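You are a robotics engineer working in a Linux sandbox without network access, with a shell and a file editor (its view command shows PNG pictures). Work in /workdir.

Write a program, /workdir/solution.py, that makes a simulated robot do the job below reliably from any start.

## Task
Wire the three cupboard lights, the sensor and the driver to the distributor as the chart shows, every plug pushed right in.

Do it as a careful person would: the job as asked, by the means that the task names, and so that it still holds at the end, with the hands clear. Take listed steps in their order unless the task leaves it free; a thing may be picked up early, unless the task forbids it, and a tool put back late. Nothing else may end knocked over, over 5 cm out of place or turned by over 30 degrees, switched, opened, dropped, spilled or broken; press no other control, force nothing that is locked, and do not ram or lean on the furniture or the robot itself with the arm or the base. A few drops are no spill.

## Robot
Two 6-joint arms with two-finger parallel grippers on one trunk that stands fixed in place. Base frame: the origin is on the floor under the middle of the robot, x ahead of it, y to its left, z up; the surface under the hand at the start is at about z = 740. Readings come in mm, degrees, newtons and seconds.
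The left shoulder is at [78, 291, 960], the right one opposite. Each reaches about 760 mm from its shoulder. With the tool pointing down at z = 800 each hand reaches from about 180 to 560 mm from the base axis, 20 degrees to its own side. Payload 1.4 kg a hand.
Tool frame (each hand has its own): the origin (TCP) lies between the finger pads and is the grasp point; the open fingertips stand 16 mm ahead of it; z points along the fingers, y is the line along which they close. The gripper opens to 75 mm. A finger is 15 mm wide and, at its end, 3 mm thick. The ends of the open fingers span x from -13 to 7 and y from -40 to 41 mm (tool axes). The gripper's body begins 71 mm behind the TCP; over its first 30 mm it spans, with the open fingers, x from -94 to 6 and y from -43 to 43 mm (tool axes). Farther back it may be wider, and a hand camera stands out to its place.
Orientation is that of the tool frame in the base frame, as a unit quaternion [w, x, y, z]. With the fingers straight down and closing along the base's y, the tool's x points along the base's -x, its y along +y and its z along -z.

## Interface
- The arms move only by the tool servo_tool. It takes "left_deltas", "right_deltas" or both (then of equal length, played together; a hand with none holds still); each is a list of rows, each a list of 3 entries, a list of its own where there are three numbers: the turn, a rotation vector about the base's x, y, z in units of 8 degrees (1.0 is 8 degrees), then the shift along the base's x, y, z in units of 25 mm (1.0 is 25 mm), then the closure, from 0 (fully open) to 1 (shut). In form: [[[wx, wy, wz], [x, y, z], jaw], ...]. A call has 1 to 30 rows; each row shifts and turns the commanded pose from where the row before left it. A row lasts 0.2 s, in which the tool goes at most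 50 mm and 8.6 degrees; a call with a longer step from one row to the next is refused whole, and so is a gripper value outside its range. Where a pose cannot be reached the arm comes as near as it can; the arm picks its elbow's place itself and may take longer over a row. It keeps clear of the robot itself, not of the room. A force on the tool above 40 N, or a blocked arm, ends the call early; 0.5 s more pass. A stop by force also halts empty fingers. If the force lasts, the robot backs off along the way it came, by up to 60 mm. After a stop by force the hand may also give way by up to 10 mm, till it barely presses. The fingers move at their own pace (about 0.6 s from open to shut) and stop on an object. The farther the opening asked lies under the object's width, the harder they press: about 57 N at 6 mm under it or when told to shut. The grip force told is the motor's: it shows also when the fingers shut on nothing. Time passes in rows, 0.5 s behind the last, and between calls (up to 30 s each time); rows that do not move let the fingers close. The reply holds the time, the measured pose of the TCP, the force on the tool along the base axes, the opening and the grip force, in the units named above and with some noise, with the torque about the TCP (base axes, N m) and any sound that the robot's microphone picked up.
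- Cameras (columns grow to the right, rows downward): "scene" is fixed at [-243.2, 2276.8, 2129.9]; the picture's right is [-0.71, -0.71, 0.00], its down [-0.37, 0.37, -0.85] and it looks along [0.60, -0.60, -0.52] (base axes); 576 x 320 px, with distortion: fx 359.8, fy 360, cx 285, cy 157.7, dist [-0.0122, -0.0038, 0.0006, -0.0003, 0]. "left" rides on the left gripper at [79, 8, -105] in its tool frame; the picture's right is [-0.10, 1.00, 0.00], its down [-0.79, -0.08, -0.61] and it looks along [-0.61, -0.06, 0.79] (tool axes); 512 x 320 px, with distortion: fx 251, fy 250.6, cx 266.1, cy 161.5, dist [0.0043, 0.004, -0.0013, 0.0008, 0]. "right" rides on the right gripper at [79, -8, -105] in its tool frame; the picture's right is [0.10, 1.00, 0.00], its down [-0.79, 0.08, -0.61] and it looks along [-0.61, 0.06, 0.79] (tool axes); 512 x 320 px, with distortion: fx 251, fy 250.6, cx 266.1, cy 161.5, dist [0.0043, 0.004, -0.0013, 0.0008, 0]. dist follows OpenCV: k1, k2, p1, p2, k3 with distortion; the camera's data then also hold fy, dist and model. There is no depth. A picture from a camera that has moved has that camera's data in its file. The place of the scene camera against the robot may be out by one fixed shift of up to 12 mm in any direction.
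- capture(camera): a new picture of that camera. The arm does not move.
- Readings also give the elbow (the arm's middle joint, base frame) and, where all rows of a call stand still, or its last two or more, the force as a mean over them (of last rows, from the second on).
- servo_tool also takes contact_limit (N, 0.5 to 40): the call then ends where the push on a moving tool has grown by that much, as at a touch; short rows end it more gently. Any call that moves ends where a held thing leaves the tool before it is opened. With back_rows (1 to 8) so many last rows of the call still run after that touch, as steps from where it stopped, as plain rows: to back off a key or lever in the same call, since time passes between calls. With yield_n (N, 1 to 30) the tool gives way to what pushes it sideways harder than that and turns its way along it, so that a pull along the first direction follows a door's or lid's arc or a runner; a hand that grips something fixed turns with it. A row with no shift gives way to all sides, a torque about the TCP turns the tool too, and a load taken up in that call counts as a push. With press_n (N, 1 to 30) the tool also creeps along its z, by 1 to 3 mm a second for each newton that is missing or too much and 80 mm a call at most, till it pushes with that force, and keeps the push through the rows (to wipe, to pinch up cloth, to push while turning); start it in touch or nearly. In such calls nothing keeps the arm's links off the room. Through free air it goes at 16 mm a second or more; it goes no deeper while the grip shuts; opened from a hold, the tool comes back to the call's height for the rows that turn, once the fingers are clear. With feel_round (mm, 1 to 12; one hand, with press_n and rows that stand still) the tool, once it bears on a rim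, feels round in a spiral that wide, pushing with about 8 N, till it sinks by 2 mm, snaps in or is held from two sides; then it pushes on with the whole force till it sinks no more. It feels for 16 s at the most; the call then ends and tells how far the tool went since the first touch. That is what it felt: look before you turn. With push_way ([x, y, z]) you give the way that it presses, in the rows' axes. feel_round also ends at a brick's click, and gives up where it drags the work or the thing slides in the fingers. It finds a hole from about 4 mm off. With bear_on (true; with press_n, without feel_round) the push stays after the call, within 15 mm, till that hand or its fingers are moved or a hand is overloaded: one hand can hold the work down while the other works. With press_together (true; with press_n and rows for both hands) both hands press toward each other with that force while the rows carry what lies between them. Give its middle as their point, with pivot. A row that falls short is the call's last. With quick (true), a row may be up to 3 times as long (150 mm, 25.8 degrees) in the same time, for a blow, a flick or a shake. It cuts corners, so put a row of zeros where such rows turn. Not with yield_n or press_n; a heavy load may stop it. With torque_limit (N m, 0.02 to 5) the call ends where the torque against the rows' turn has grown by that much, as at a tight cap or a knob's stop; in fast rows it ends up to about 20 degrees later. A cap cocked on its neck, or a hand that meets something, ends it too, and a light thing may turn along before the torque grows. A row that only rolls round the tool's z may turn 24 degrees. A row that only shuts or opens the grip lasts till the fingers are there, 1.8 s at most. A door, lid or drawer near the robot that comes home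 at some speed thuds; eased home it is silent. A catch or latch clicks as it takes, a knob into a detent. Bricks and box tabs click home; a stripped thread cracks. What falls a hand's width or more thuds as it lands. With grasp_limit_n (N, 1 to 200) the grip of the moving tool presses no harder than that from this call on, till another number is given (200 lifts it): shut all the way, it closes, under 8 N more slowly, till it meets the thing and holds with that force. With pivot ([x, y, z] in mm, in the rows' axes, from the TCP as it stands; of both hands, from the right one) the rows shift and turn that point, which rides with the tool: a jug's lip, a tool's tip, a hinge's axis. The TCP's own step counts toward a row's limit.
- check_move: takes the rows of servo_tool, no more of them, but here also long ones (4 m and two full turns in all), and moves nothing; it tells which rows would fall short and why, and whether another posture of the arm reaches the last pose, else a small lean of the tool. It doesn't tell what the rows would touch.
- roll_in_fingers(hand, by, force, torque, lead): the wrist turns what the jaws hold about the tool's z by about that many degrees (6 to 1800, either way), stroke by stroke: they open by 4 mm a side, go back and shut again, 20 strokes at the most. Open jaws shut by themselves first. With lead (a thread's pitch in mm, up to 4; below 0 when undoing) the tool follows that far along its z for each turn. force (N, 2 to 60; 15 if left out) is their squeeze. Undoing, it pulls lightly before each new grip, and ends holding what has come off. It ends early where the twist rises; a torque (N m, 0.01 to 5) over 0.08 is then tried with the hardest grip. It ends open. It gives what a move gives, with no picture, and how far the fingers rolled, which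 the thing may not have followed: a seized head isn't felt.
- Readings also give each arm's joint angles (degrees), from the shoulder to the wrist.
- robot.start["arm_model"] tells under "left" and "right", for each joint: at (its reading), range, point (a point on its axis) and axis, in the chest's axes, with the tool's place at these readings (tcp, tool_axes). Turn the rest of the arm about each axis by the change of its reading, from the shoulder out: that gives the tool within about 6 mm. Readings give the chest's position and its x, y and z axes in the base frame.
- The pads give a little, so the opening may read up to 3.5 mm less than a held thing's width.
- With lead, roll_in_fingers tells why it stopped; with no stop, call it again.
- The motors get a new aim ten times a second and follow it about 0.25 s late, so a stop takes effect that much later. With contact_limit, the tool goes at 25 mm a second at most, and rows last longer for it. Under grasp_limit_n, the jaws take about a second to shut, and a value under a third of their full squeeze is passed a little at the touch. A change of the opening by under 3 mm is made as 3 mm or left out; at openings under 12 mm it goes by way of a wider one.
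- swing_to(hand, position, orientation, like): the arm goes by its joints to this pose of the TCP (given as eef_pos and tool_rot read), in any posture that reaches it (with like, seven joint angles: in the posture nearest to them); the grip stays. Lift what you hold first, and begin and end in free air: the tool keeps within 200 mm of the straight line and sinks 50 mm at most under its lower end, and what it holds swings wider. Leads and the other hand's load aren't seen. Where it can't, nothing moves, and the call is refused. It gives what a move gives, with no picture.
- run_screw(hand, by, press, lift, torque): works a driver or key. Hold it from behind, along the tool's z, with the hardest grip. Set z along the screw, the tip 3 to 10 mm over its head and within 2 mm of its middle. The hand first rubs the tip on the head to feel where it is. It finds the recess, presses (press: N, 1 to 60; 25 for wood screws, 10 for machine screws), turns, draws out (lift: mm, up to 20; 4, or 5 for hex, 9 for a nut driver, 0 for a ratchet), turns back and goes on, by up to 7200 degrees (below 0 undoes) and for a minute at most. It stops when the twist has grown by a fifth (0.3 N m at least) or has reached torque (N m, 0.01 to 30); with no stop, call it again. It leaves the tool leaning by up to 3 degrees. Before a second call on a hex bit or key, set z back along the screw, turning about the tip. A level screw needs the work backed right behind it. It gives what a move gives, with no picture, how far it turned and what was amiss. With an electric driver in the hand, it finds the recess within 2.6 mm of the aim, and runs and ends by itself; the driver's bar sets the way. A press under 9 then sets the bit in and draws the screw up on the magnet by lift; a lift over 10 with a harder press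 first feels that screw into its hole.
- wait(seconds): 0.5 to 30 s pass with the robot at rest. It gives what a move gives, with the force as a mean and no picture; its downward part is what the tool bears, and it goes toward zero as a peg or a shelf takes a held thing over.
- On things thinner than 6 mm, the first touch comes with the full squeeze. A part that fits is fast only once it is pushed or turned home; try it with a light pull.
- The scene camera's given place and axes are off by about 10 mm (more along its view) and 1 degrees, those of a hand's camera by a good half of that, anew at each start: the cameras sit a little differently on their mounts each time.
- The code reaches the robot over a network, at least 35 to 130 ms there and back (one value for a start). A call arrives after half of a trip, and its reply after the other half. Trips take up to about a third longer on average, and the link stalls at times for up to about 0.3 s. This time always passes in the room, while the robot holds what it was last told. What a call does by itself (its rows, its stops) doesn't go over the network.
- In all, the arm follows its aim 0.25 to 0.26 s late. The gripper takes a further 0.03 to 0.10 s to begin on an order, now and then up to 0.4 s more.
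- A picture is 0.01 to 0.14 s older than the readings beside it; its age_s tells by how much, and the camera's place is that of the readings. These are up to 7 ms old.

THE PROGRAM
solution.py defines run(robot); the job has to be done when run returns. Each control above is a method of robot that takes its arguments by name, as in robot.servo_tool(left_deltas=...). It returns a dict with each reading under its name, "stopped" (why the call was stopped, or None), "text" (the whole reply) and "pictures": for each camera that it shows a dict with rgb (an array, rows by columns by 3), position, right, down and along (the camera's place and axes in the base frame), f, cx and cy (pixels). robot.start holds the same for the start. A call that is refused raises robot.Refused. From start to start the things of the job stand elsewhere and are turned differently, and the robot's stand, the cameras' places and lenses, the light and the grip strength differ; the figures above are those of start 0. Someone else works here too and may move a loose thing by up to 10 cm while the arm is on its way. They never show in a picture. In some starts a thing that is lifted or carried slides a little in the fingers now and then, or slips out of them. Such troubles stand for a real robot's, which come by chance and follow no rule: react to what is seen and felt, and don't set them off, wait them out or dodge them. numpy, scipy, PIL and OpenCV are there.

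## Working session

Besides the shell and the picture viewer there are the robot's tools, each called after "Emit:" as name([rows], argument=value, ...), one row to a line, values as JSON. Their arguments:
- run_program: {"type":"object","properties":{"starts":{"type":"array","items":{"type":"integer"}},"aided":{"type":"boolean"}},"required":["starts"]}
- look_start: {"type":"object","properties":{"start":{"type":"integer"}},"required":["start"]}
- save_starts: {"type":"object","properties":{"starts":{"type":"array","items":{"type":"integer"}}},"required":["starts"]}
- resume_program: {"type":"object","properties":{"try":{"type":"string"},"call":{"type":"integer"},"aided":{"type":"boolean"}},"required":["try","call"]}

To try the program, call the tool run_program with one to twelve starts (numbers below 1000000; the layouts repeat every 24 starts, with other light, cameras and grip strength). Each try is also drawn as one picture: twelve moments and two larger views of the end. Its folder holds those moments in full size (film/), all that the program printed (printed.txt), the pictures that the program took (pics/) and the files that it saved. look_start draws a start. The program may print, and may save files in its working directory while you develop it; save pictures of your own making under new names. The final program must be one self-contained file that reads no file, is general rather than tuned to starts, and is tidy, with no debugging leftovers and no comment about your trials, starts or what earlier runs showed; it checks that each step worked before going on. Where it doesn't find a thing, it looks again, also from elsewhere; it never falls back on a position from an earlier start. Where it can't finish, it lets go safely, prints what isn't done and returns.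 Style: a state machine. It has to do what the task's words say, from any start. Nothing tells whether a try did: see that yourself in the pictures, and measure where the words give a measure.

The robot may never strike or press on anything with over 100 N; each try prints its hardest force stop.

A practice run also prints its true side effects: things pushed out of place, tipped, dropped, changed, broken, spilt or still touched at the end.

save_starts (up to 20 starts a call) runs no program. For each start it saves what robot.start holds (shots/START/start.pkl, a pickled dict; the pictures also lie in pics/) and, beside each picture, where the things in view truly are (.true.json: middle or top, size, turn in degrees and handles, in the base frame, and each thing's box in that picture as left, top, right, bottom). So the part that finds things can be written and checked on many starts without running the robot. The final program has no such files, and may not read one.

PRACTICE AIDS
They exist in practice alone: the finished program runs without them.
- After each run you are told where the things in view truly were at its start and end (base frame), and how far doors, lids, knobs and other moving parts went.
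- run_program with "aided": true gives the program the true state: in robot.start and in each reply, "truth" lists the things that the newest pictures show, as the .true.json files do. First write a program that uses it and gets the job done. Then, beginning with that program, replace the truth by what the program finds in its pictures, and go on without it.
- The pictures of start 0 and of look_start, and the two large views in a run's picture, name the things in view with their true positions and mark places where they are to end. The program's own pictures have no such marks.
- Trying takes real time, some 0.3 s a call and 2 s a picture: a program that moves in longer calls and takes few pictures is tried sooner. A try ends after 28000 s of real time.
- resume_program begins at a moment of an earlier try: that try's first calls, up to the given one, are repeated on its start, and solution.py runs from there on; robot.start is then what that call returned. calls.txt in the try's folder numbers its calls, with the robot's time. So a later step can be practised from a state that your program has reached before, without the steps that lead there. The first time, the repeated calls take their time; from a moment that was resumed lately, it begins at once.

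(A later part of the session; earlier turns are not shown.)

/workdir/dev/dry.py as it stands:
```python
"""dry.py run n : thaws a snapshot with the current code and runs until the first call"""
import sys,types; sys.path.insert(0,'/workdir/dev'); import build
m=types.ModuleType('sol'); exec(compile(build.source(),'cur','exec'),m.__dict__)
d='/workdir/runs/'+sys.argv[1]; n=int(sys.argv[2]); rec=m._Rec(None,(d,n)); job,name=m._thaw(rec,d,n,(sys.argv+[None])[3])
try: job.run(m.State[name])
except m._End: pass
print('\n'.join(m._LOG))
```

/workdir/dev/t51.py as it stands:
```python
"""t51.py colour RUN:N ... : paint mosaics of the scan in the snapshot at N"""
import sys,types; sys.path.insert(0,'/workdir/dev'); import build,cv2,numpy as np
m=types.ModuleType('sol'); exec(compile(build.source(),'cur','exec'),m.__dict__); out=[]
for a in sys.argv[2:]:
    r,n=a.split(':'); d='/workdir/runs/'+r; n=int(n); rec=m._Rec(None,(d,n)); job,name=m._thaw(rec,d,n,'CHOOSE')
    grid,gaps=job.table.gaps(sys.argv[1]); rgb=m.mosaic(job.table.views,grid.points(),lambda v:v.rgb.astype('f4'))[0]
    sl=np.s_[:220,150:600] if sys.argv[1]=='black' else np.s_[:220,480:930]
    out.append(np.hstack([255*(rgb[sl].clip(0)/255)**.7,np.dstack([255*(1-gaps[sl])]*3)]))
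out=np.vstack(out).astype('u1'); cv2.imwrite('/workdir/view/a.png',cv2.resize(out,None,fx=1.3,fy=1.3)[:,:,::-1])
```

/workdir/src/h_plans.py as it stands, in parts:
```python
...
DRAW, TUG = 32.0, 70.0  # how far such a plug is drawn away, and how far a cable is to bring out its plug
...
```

```bash
cd /workdir && cat src/a_geometry.py src/b_arm.py
```

```text
"""Wires three cupboard lights, a sensor and a driver to a distributor, as the chart behind them shows."""

import collections
import enum
import functools
import itertools
import math

import cv2
import numpy as np
from scipy import ndimage, optimize, sparse
from scipy.sparse import csgraph

# ----------------------------------------------------------------------------------------------------------------
# Geometry and pictures (mm; angles in degrees unless they are rotation vectors)
# ----------------------------------------------------------------------------------------------------------------

TABLE = 740.0
UP = np.array([0.0, 0.0, 1.0])
HANDS = ("left", "right")


def vec(*parts):
    return np.hstack(parts).astype(float)


def norm(v, axis=None):
    return np.linalg.norm(v, axis=axis)


def wrap(angle):
    return (angle + 180.0) % 360.0 - 180.0


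def heading_of(v):
    return math.degrees(math.atan2(v[1], v[0]))


def level(heading):
    """The level unit vector with that heading."""
    return np.array([math.cos(math.radians(heading)), math.sin(math.radians(heading)), 0.0])


def skew(v):
    v = np.asarray(v, float)
    m = np.zeros(v.shape[:-1] + (3, 3))
    m[..., 0, 1], m[..., 0, 2], m[..., 1, 2] = -v[..., 2], v[..., 1], -v[..., 0]
    return m - np.swapaxes(m, -1, -2)


def turn(rotvec):
    return cv2.Rodrigues(np.asarray(rotvec, float))[0]


def rotvec_of(rot):
    sine = 0.5 * np.array([rot[2, 1] - rot[1, 2], rot[0, 2] - rot[2, 0], rot[1, 0] - rot[0, 1]])
    if np.trace(rot) > 2.9:
        return sine * (1.0 + sine @ sine / 6.0)
    return cv2.Rodrigues(rot)[0].ravel()


def nearest_rotation(m):
    u, _, vt = np.linalg.svd(np.asarray(m, float))
    return u @ vt


def from_quaternion(q):
    q = np.asarray(q, float) / norm(q)
    k = skew(q[1:])
    return np.eye(3) + 2.0 * q[0] * k + 2.0 * k @ k


def frame(heading, pitch=0.0, roll=0.0):
    """Axes of a thing that points along heading, its nose raised by pitch, its top leaning to the right by roll."""
    heading, pitch, roll = np.radians([heading, pitch, roll])
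    return turn([0, 0, heading]) @ turn([0, -pitch, 0]) @ turn([roll, 0, 0])


def tool_axes(heading, tilt=0.0, roll=0.0):
    """The tool's axes with the camera behind it and the fingers slanting forward from straight down by tilt."""
    return frame(heading, 0.0, roll) @ frame(0.0, tilt) @ np.diag([-1.0, 1.0, -1.0])


def blur(image, sigma):
    return cv2.GaussianBlur(image, (0, 0), sigma)


def masked_blur(image, weight, sigma):
    total = blur(weight, sigma) + 1e-4
    if image.ndim == 3:
        weight, total = weight[..., None], total[..., None]
    return blur(image * weight, sigma) / total


def disc(radius):
    return cv2.getStructuringElement(cv2.MORPH_ELLIPSE, (2 * radius + 1, 2 * radius + 1))


def grow(mask, radius):
    return cv2.dilate(mask.astype(np.uint8), disc(radius)) > 0


def shrink(mask, radius):
    return cv2.erode(mask.astype(np.uint8), disc(radius)) > 0


def lookup(image, u, v):
    """Bilinear samples of an image at any number of places."""
    shape, count = np.shape(u), np.size(u)
    padded = np.zeros((2, -(-count // 1024) * 1024), np.float32)
    padded[0, :count], padded[1, :count] = np.ravel(u), np.ravel(v)
    values = cv2.remap(image, *padded.reshape(2, -1, 1024), cv2.INTER_LINEAR, borderMode=cv2.BORDER_REPLICATE)
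    return values.reshape((-1,) + image.shape[2:])[:count].reshape(shape + image.shape[2:])


class Grid:
    """A raster on a plane: cell [row, column] lies at origin + step * (row * down + column * right)."""

    def __init__(self, origin, down, right, shape, step=1.0):
        self.origin, self.down, self.right = vec(origin), vec(down), vec(right)
        self.shape, self.step = shape, step

    def place(self, row, column):
        return self.origin + self.step * (np.multiply.outer(row, self.down) + np.multiply.outer(column, self.right))

    def points(self):
        return self.place(*np.indices(self.shape))

    def cell(self, points):
        offset = (points - self.origin) / self.step
        return offset @ self.down, offset @ self.right


# The finger as (z, front x, thickness) in the tool frame, from its end to the gripper's body.
FINGER = ((16.0, -5.5, 2.5), (-12.0, -31.0, 7.5), (-36.0, -53.0, 16.0), (-52.0, -80.0, 22.0), (-62.0, -94.0, 22.0))
FINGER_BACK = 6.5
FINGERTIP = np.array([FINGER_BACK, 0.0, FINGER[0][0]])


def finger_slices(gap):
    """The corners of the convex pieces of both fingers and of the gripper's body, in the tool frame."""
    pieces = [np.array([(x, side * (gap / 2 + y), z) for z, front, thick in pair
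                        for x in (front, FINGER_BACK) for y in (0.0, thick)])
              for side in (-1, 1) for pair in zip(FINGER, FINGER[1:])]
    half = max(45.0, gap / 2 + 22.0)
    return pieces + [np.array(list(itertools.product((-94.0, 7.0), (-half, half), (-57.0, -80.0))))]


class View:
    """A picture of a hand's camera with the arm's posture and the best estimate of where the camera was."""

    def __init__(self, picture, arm):
        self.arm, self.gap, self.posture = arm, arm.gap, arm.posture()
        self.rgb = np.ascontiguousarray(picture["rgb"])
        self.log = np.log(self.rgb.astype(np.float32) + 10.0)
        self.lens = np.array([[picture["f"], 0, picture["cx"]], [0, picture.get("fy", picture["f"]), picture["cy"]],
                              [0, 0, 1.0]])
        self.dist = vec(picture.get("dist", np.zeros(5)))
        self.slack = np.zeros(6)
        self.update()

    def update(self):
        """Places the tool and the camera by the arm's model and this picture's own correction."""
        tcp, axes = self.arm.true_pose(self.posture)
        eye, lens_axes = self.arm.camera()
        spin = turn(self.slack[3:])
        self.tool = spin @ axes
        self.eye, self.axes = tcp + axes @ eye + self.slack[:3], self.tool @ lens_axes
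        self.tcp = self.eye - self.tool @ eye
        self._open = None

    def project(self, points):
        local = (points - self.eye) @ self.axes
        depth = np.maximum(local[..., 2], 1.0)
        x, y = np.clip(local[..., 0] / depth, -3, 3), np.clip(local[..., 1] / depth, -3, 3)
        k1, k2, p1, p2, k3 = self.dist
        r2 = np.minimum(x * x + y * y, 2.0)
        radial = 1 + r2 * (k1 + r2 * (k2 + r2 * k3))
        u = self.lens[0, 0] * (x * radial + 2 * p1 * x * y + p2 * (r2 + 2 * x * x)) + self.lens[0, 2]
        v = self.lens[1, 1] * (y * radial + p1 * (r2 + 2 * y * y) + 2 * p2 * x * y) + self.lens[1, 2]
        return np.where(local[..., 2] > 1.0, u, -1e3), v

    def undistort(self, pixels):
        return cv2.undistortPoints(np.reshape(pixels, (-1, 1, 2)).astype(float), self.lens, self.dist).reshape(-1, 2)

    def on_plane(self, pixels, point, normal=UP):
        """Where the rays through these pixels meet a plane."""
        flat = self.undistort(pixels)
        rays = np.c_[flat, np.ones(len(flat))] @ self.axes.T
        return self.eye + rays * (((point - self.eye) @ normal) / (rays @ normal))[:, None]

    def hand_mask(self):
        mask = np.zeros(self.rgb.shape[:2], np.uint8)
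        for piece in finger_slices(self.gap):
            corners = np.column_stack(self.project(self.tcp + piece @ self.tool.T))
            cv2.fillConvexPoly(mask, cv2.convexHull(np.round(corners * 8).astype(np.int32)), 1, shift=3)
        return mask

    def open_mask(self):
        """1 where the picture shows the room and 0 on the hand itself and at the rim."""
        if self._open is None:
            self._open = (~grow(self.hand_mask(), self.arm.hand_margin)).astype(np.float32)
            self._open[[0, -1]] = self._open[:, [0, 1, -1]] = 0.0
        return self._open

    def sample(self, points, image=None):
        """The colours (logarithmic, unless another image is given) at these points and whether they are in view."""
        u, v = self.project(points)
        return lookup(self.log if image is None else image, u, v), lookup(self.open_mask(), u, v) > 0.99


def greenness(log_rgb):
    return log_rgb[..., 1] - 0.5 * (log_rgb[..., 0] + log_rgb[..., 2])
# ----------------------------------------------------------------------------------------------------------------
# The arm: kinematics, a model of how the hand truly lies, and motion
# ----------------------------------------------------------------------------------------------------------------

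JOINTS = [0, 1, 3, 4, 5, 6]
# The model's unknowns: joint offsets, sag under gravity, turn and distance of the camera, shift and lean of the mount.
OFFSET, SAG, CAMERA_TURN, CAMERA_RANGE = slice(0, 6), slice(6, 10), slice(10, 13), 13
SHIFT, LEAN = slice(14, 17), slice(17, 19)
MODEL_MEAN = vec(0.0, 0.1, 0.25, np.zeros(3), 0.2, 0.0, 1.9, 3.4, np.zeros(3), 0.4, 0.0, 0.0, 0.3, 0.0, -0.95)
MODEL_SPREAD = vec(0.9, 0.4, 0.4, 2.0, 2.0, 2.5, 0.1, 0.15, 0.4, 0.8, 0.4, 0.4, 1.0, 1.1, [2.0] * 3, 0.2, 0.4)
GEAR_PLAY = vec(0.18, 0.07, 0.0, 0.0, 0.05, 0.04)
SHOULDER_ROOM, FULL_GAP = 190.0, 75.0
STRAIGHT_ELBOW, SLOW_ELBOW = 32.0, 50.0  # the links do not follow the motor beyond the one, and trail it beyond the other
PLATFORM = vec(200.0, 0.0, 898.0)  # the hand's bulges, by the camera and the gripper's body, stay ahead of it or above
BULGES = np.array([(70.0, 0.0, -133.0), (-63.0, -29.0, -69.0), (-63.0, 29.0, -69.0)])


class Chain:
    """The kinematics of one arm, as its motors read it."""

    def __init__(self, start, hand):
        model = start["arm_model"][hand]
        chest, axes = vec(start["chest position"]), nearest_rotation(np.transpose(start["chest axes"]))
        self.at, self.range = vec(model["at"])[JOINTS], np.array(model["range"], float)[JOINTS]
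        self.points = np.array(model["point"], float)[JOINTS] @ axes.T + chest
        self.axes = np.array(model["axis"], float)[JOINTS] @ axes.T
        self.axes /= norm(self.axes, 1)[:, None]
        self.tcp = axes @ vec(model["tcp"]) + chest
        self.tool = axes @ nearest_rotation(np.transpose(model["tool_axes"]))

    def forward(self, q):
        """The tool's place and axes, and a point on each joint's axis with that axis."""
        rot, shift = np.eye(3), np.zeros(3)
        points, axes = np.empty((6, 3)), np.empty((6, 3))
        for j, angle in enumerate(np.radians(q - self.at)):
            points[j], axes[j] = rot @ self.points[j] + shift, rot @ self.axes[j]
            rot = rot @ turn(self.axes[j] * angle)
            shift = points[j] - rot @ self.points[j]
        return rot @ self.tcp + shift, rot @ self.tool, points, axes

    def guess(self, tcp, tool):
        """The first posture, swung toward this place and with the hand turned to these axes."""
        swing = wrap(heading_of(tcp - self.points[0]) - heading_of(self.tcp - self.points[0]))
        spin = heading_of(tool[:, 1]) - heading_of(self.tool[:, 1]) - swing
        return wrap(self.at + vec(swing, np.zeros(4), spin) * self.axes[:, 2])

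    def inverse(self, tcp, tool, guess=None):
        """The joint angles nearest to guess for this pose, and by how much they miss it."""
        q, miss = self.guess(tcp, tool) if guess is None else vec(guess), np.inf
        for _ in range(40):
            at, rot, points, axes = self.forward(q)
            error = vec(tcp - at, 200.0 * rotvec_of(tool @ rot.T))
            miss, before = norm(error), miss
            if miss < 0.02 or abs(before - miss) < 0.002 * miss:
                break
            jacobian = np.vstack([np.einsum("jab,jb->aj", skew(axes), at - points), 200.0 * axes.T])
            step = np.degrees(jacobian.T @ np.linalg.solve(jacobian @ jacobian.T + 25.0 * np.eye(6), error))
            q = np.clip(q + step * min(1.0, 20.0 / np.abs(step).max()), self.range[:, 0], self.range[:, 1])
        return q, miss

    def load(self, q):
        """The torque of gravity on each joint, in units of the hand's weight at 300 mm."""
        tcp, tool, points, axes = self.forward(q)
        masses = ((1, (points[1] + points[2]) / 2, 1.0), (2, (points[2] + points[3]) / 2, 0.8), (3, points[3], 0.4),
                  (5, tcp + tool @ [-15.0, 0.0, -110.0], 1.0))
        torque = np.zeros(6)
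        for last, centre, mass in masses:
            arm = centre - points[:last + 1]
            torque[:last + 1] += mass * (axes[:last + 1, 1] * arm[:, 0] - axes[:last + 1, 0] * arm[:, 1])
        return torque / 300.0


class Arm:
    """What is known about one arm: its readings, the pose last commanded and the model of its errors."""

    def __init__(self, start, hand):
        self.hand, self.side = hand, 1.0 if hand == "left" else -1.0
        self.chain = Chain(start, hand)
        self.model = MODEL_MEAN.copy()
        self.aim = None
        self.read(start)
        self.aim = self.q.copy()
        self.jaw = 0.0
        picture = start["pictures"][hand]
        tcp, tool = self.chain.forward(self.q)[:2]
        self.lens_axes = nearest_rotation(tool.T @ np.transpose([picture[k] for k in ("right", "down", "along")]))
        self.eye = self.told_eye = tool.T @ (vec(picture["position"]) - tcp)
        self.hand_margin = 22

    def read(self, reply):
        joints = vec(reply[self.hand + "_joint angles"])[JOINTS]
        tcp, tool = vec(reply[self.hand + "_eef_pos"]), from_quaternion(reply[self.hand + "_tool_rot"])
        at, rot, points, axes = self.chain.forward(joints)
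        jacobian = np.vstack([np.einsum("jab,jb->aj", skew(axes), at - points) / 0.15, axes.T / 0.0012])
        error = vec((tcp - at) / 0.15, rotvec_of(tool @ rot.T) / 0.0012)
        self.q = joints + np.degrees(np.linalg.solve(jacobian.T @ jacobian + np.eye(6) / 0.0008 ** 2,
                                                     jacobian.T @ error))
        self.gap, self.force = float(reply[self.hand + "_finger_gap"]), vec(reply[self.hand + "_ft_force"])

    def read_picture(self, picture):
        """Takes the posture from the camera's place, since the arm creeps on for a moment after a move."""
        tool = nearest_rotation(np.transpose([picture[k] for k in ("right", "down", "along")])) @ self.lens_axes.T
        self.q = self.chain.inverse(vec(picture["position"]) - tool @ self.told_eye, tool, self.q)[0]

    def set_gap(self, gap):
        """Sets the opening that the fingers take in the next move."""
        self.jaw = float(np.clip(1.0 - gap / FULL_GAP, 0.0, 1.0))

    def posture(self):
        return self.q - GEAR_PLAY * np.tanh(4.0 * (self.aim - self.q))

    def bend(self, q):
        """How far the links stand from the angles that their motors read."""
        return self.model[OFFSET] + vec(0.0, self.model[SAG], 0.0) * self.chain.load(q)

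    def mount(self):
        """The turn and the shift that take the arm from where it is told to stand to where it does."""
        lean, foot = turn(np.radians(vec(self.model[LEAN], 0.0))), self.chain.points[0]
        return lean, foot - lean @ foot + self.model[SHIFT]

    def true_pose(self, q=None):
        q = self.posture() if q is None else q
        (tcp, tool), (lean, shift) = self.chain.forward(q + self.bend(q))[:2], self.mount()
        return lean @ tcp + shift, lean @ tool

    def solve(self, tcp, tool, guess=None):
        """The motor angles that truly give this pose, and by how much they miss it."""
        lean, shift = self.mount()
        links, miss = self.chain.inverse((tcp - shift) @ lean, lean.T @ tool, guess)
        return links - self.bend(links - self.bend(links)), miss

    def evasion(self, q):
        """The shortest shift that takes the hand off the robot's own platform in this posture."""
        tcp, tool = self.chain.forward(q)[:2]
        depths = (PLATFORM - tcp - BULGES @ tool.T)[:, ::2]
        ahead, up = depths[(depths > 0.0).all(1)].max(0, initial=0.0)
        return vec(ahead, 0, 0) if ahead < up else vec(0, 0, up)

    def strain(self, tcp, tool):
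        """A cost for a pose that grows near the joints' ends and as the arm stretches; infinite out of reach."""
        q, miss = self.solve(tcp, tool)
        spare = min((q - self.chain.range[:, 0]).min(), (self.chain.range[:, 1] - q).min(), q[2] - STRAIGHT_ELBOW)
        if miss > 0.5 or spare < 2.0 or self.evasion(q).any():
            return math.inf
        shoulder, wrist = self.chain.forward(q)[2][[0, 5]]
        if min(norm((tcp - shoulder)[:2]), norm((wrist - shoulder)[:2])) < SHOULDER_ROOM:
            return math.inf
        return 5.0 / spare + max(SLOW_ELBOW + 10.0 - q[2], 0.0) / 20.0

    def camera(self):
        """The camera's place and axes in the tool frame; it is turned about the fingertips, which it sees."""
        spin, lever = turn(np.radians(self.model[CAMERA_TURN])), self.eye - FINGERTIP
        return FINGERTIP + spin @ lever * (1.0 + self.model[CAMERA_RANGE] / norm(lever)), spin @ self.lens_axes

    def camera_jacobian(self, view):
        """How the camera shifts (mm) and turns (radians) with each unknown of the model."""
        points, axes = self.chain.forward(view.posture + self.bend(view.posture))[2:]
        unit = math.radians(1.0)
        jacobian = np.zeros((6, len(self.model)))
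        jacobian[:, OFFSET] = unit * np.hstack([np.cross(axes, view.eye - points), axes]).T
        jacobian[:, SAG] = jacobian[:, 1:5] * self.chain.load(view.posture)[1:5]
        lever = view.eye - view.tcp - view.tool @ FINGERTIP
        jacobian[:, CAMERA_TURN] = unit * np.hstack([np.cross(view.tool.T, lever), view.tool.T]).T
        jacobian[:3, CAMERA_RANGE] = lever / norm(lever)
        jacobian[:3, SHIFT] = np.eye(3)
        jacobian[:, LEAN] = unit * np.hstack([np.cross(np.eye(2, 3), view.eye - points[0]), np.eye(2, 3)]).T
        return jacobian
```

```bash
cd /workdir
python3 dev/t51.py black 030_start146:533 030_start146:745 030_start148:580 && for a in "030_start146 533" "030_start146 745" "030_start146 763"; do python3 dev/dry.py $a CHOOSE | cut -c1-200 | head -20; done
```

```text
Could not choose the next plug: no hand can take the black plug.
[533 975s] == CHOOSE
[533 975s] margin inf [69. 69. 66. 68.  6. 68. 20. 10. 69. 15. 68. 69. 56. 66. 68.]
[533 975s]    cable 18.0 [-64.  80.] 4.0 0.47
[533 975s]    cable 36.0 [-79.  92.] 8.6 0.97
[533 975s]    cable 60.0 [-97.  71.] 16.1 0.41
[533 975s]    cable 90.0 [-114.   46.] 21.9 0.51
[533 975s]    cable 126.0 [-57. 168.] 23.9 0.0
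[533 975s]    cable 247.0 [ -4. -66.] 53.5 0.12
[533 975s]    cable 229.0 [ 23. -30.] 49.5 0.94
[533 975s]    cable 205.0 [-143.  -44.] 42.4 1.0
[533 975s]    cable 175.0 [-145.  -14.] 32.4 1.0
[533 975s]    cable 139.0 [-147.   22.] 20.3 1.0
[533 975s] TROUBLE CHOOSE no hand can take the black plug
[533 975s] == RECOVER
Could not choose the next plug: no hand can take the black plug.
[745 1394s] == CHOOSE
[745 1394s] margin inf [69. 69. 66. 68.  6. 68. 20. 10. 69. 15. 68. 69. 56. 66. 68.]
[745 1394s]    cable 18.0 [-1. 38.] 4.3 0.64
[745 1394s]    cable 36.0 [ 4. 20.] 10.2 1.0
[745 1394s]    cable 60.0 [13. -2.] 17.3 0.84
[745 1394s]    cable 90.0 [ -6. -35.] 26.0 0.94
[745 1394s]    cable 126.0 [ -4. -71.] 35.8 0.64
[745 1394s]    cable 247.0 [ 93. 204.] 42.7 0.63
[745 1394s]    cable 229.0 [ 75. 203.] 38.9 0.64
[745 1394s]    cable 205.0 [ 15. 264.] 33.2 0.87
[745 1394s]    cable 175.0 [ -5. 242.] 25.5 0.59
[745 1394s]    cable 139.0 [-17. 208.] 20.7 0.06
[745 1394s] TROUBLE CHOOSE no hand can take the black plug
[745 1394s] == RECOVER
Could not choose the next plug: no hand can take the black plug.
[763 1420s] == CHOOSE
[763 1420s] margin inf [69. 69. 66. 68.  6. 68. 20. 10. 69. 15. 68. 69. 56. 66. 68.]
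[763 1420s]    cable 18.0 [ 27. 203.] 4.4 0.66
[763 1420s]    cable 36.0 [ 45. 205.] 8.2 0.64
[763 1420s]    cable 60.0 [ 69. 207.] 13.4 0.65
[763 1420s]    cable 90.0 [ 99. 210.] 19.8 0.64
[763 1420s]    cable 126.0 [135. 211.] 27.5 0.64
[763 1420s]    cable 247.0 [ 91. 210.] 40.1 0.64
[763 1420s]    cable 229.0 [ 73. 210.] 36.3 0.64
[763 1420s]    cable 205.0 [ 17. 262.] 31.3 0.79
[763 1420s]    cable 175.0 [ -6. 242.] 23.5 0.78
[763 1420s]    cable 139.0 [-17. 208.] 19.0 0.01
[763 1420s] TROUBLE CHOOSE no hand can take the black plug
[763 1420s] == RECOVER
```

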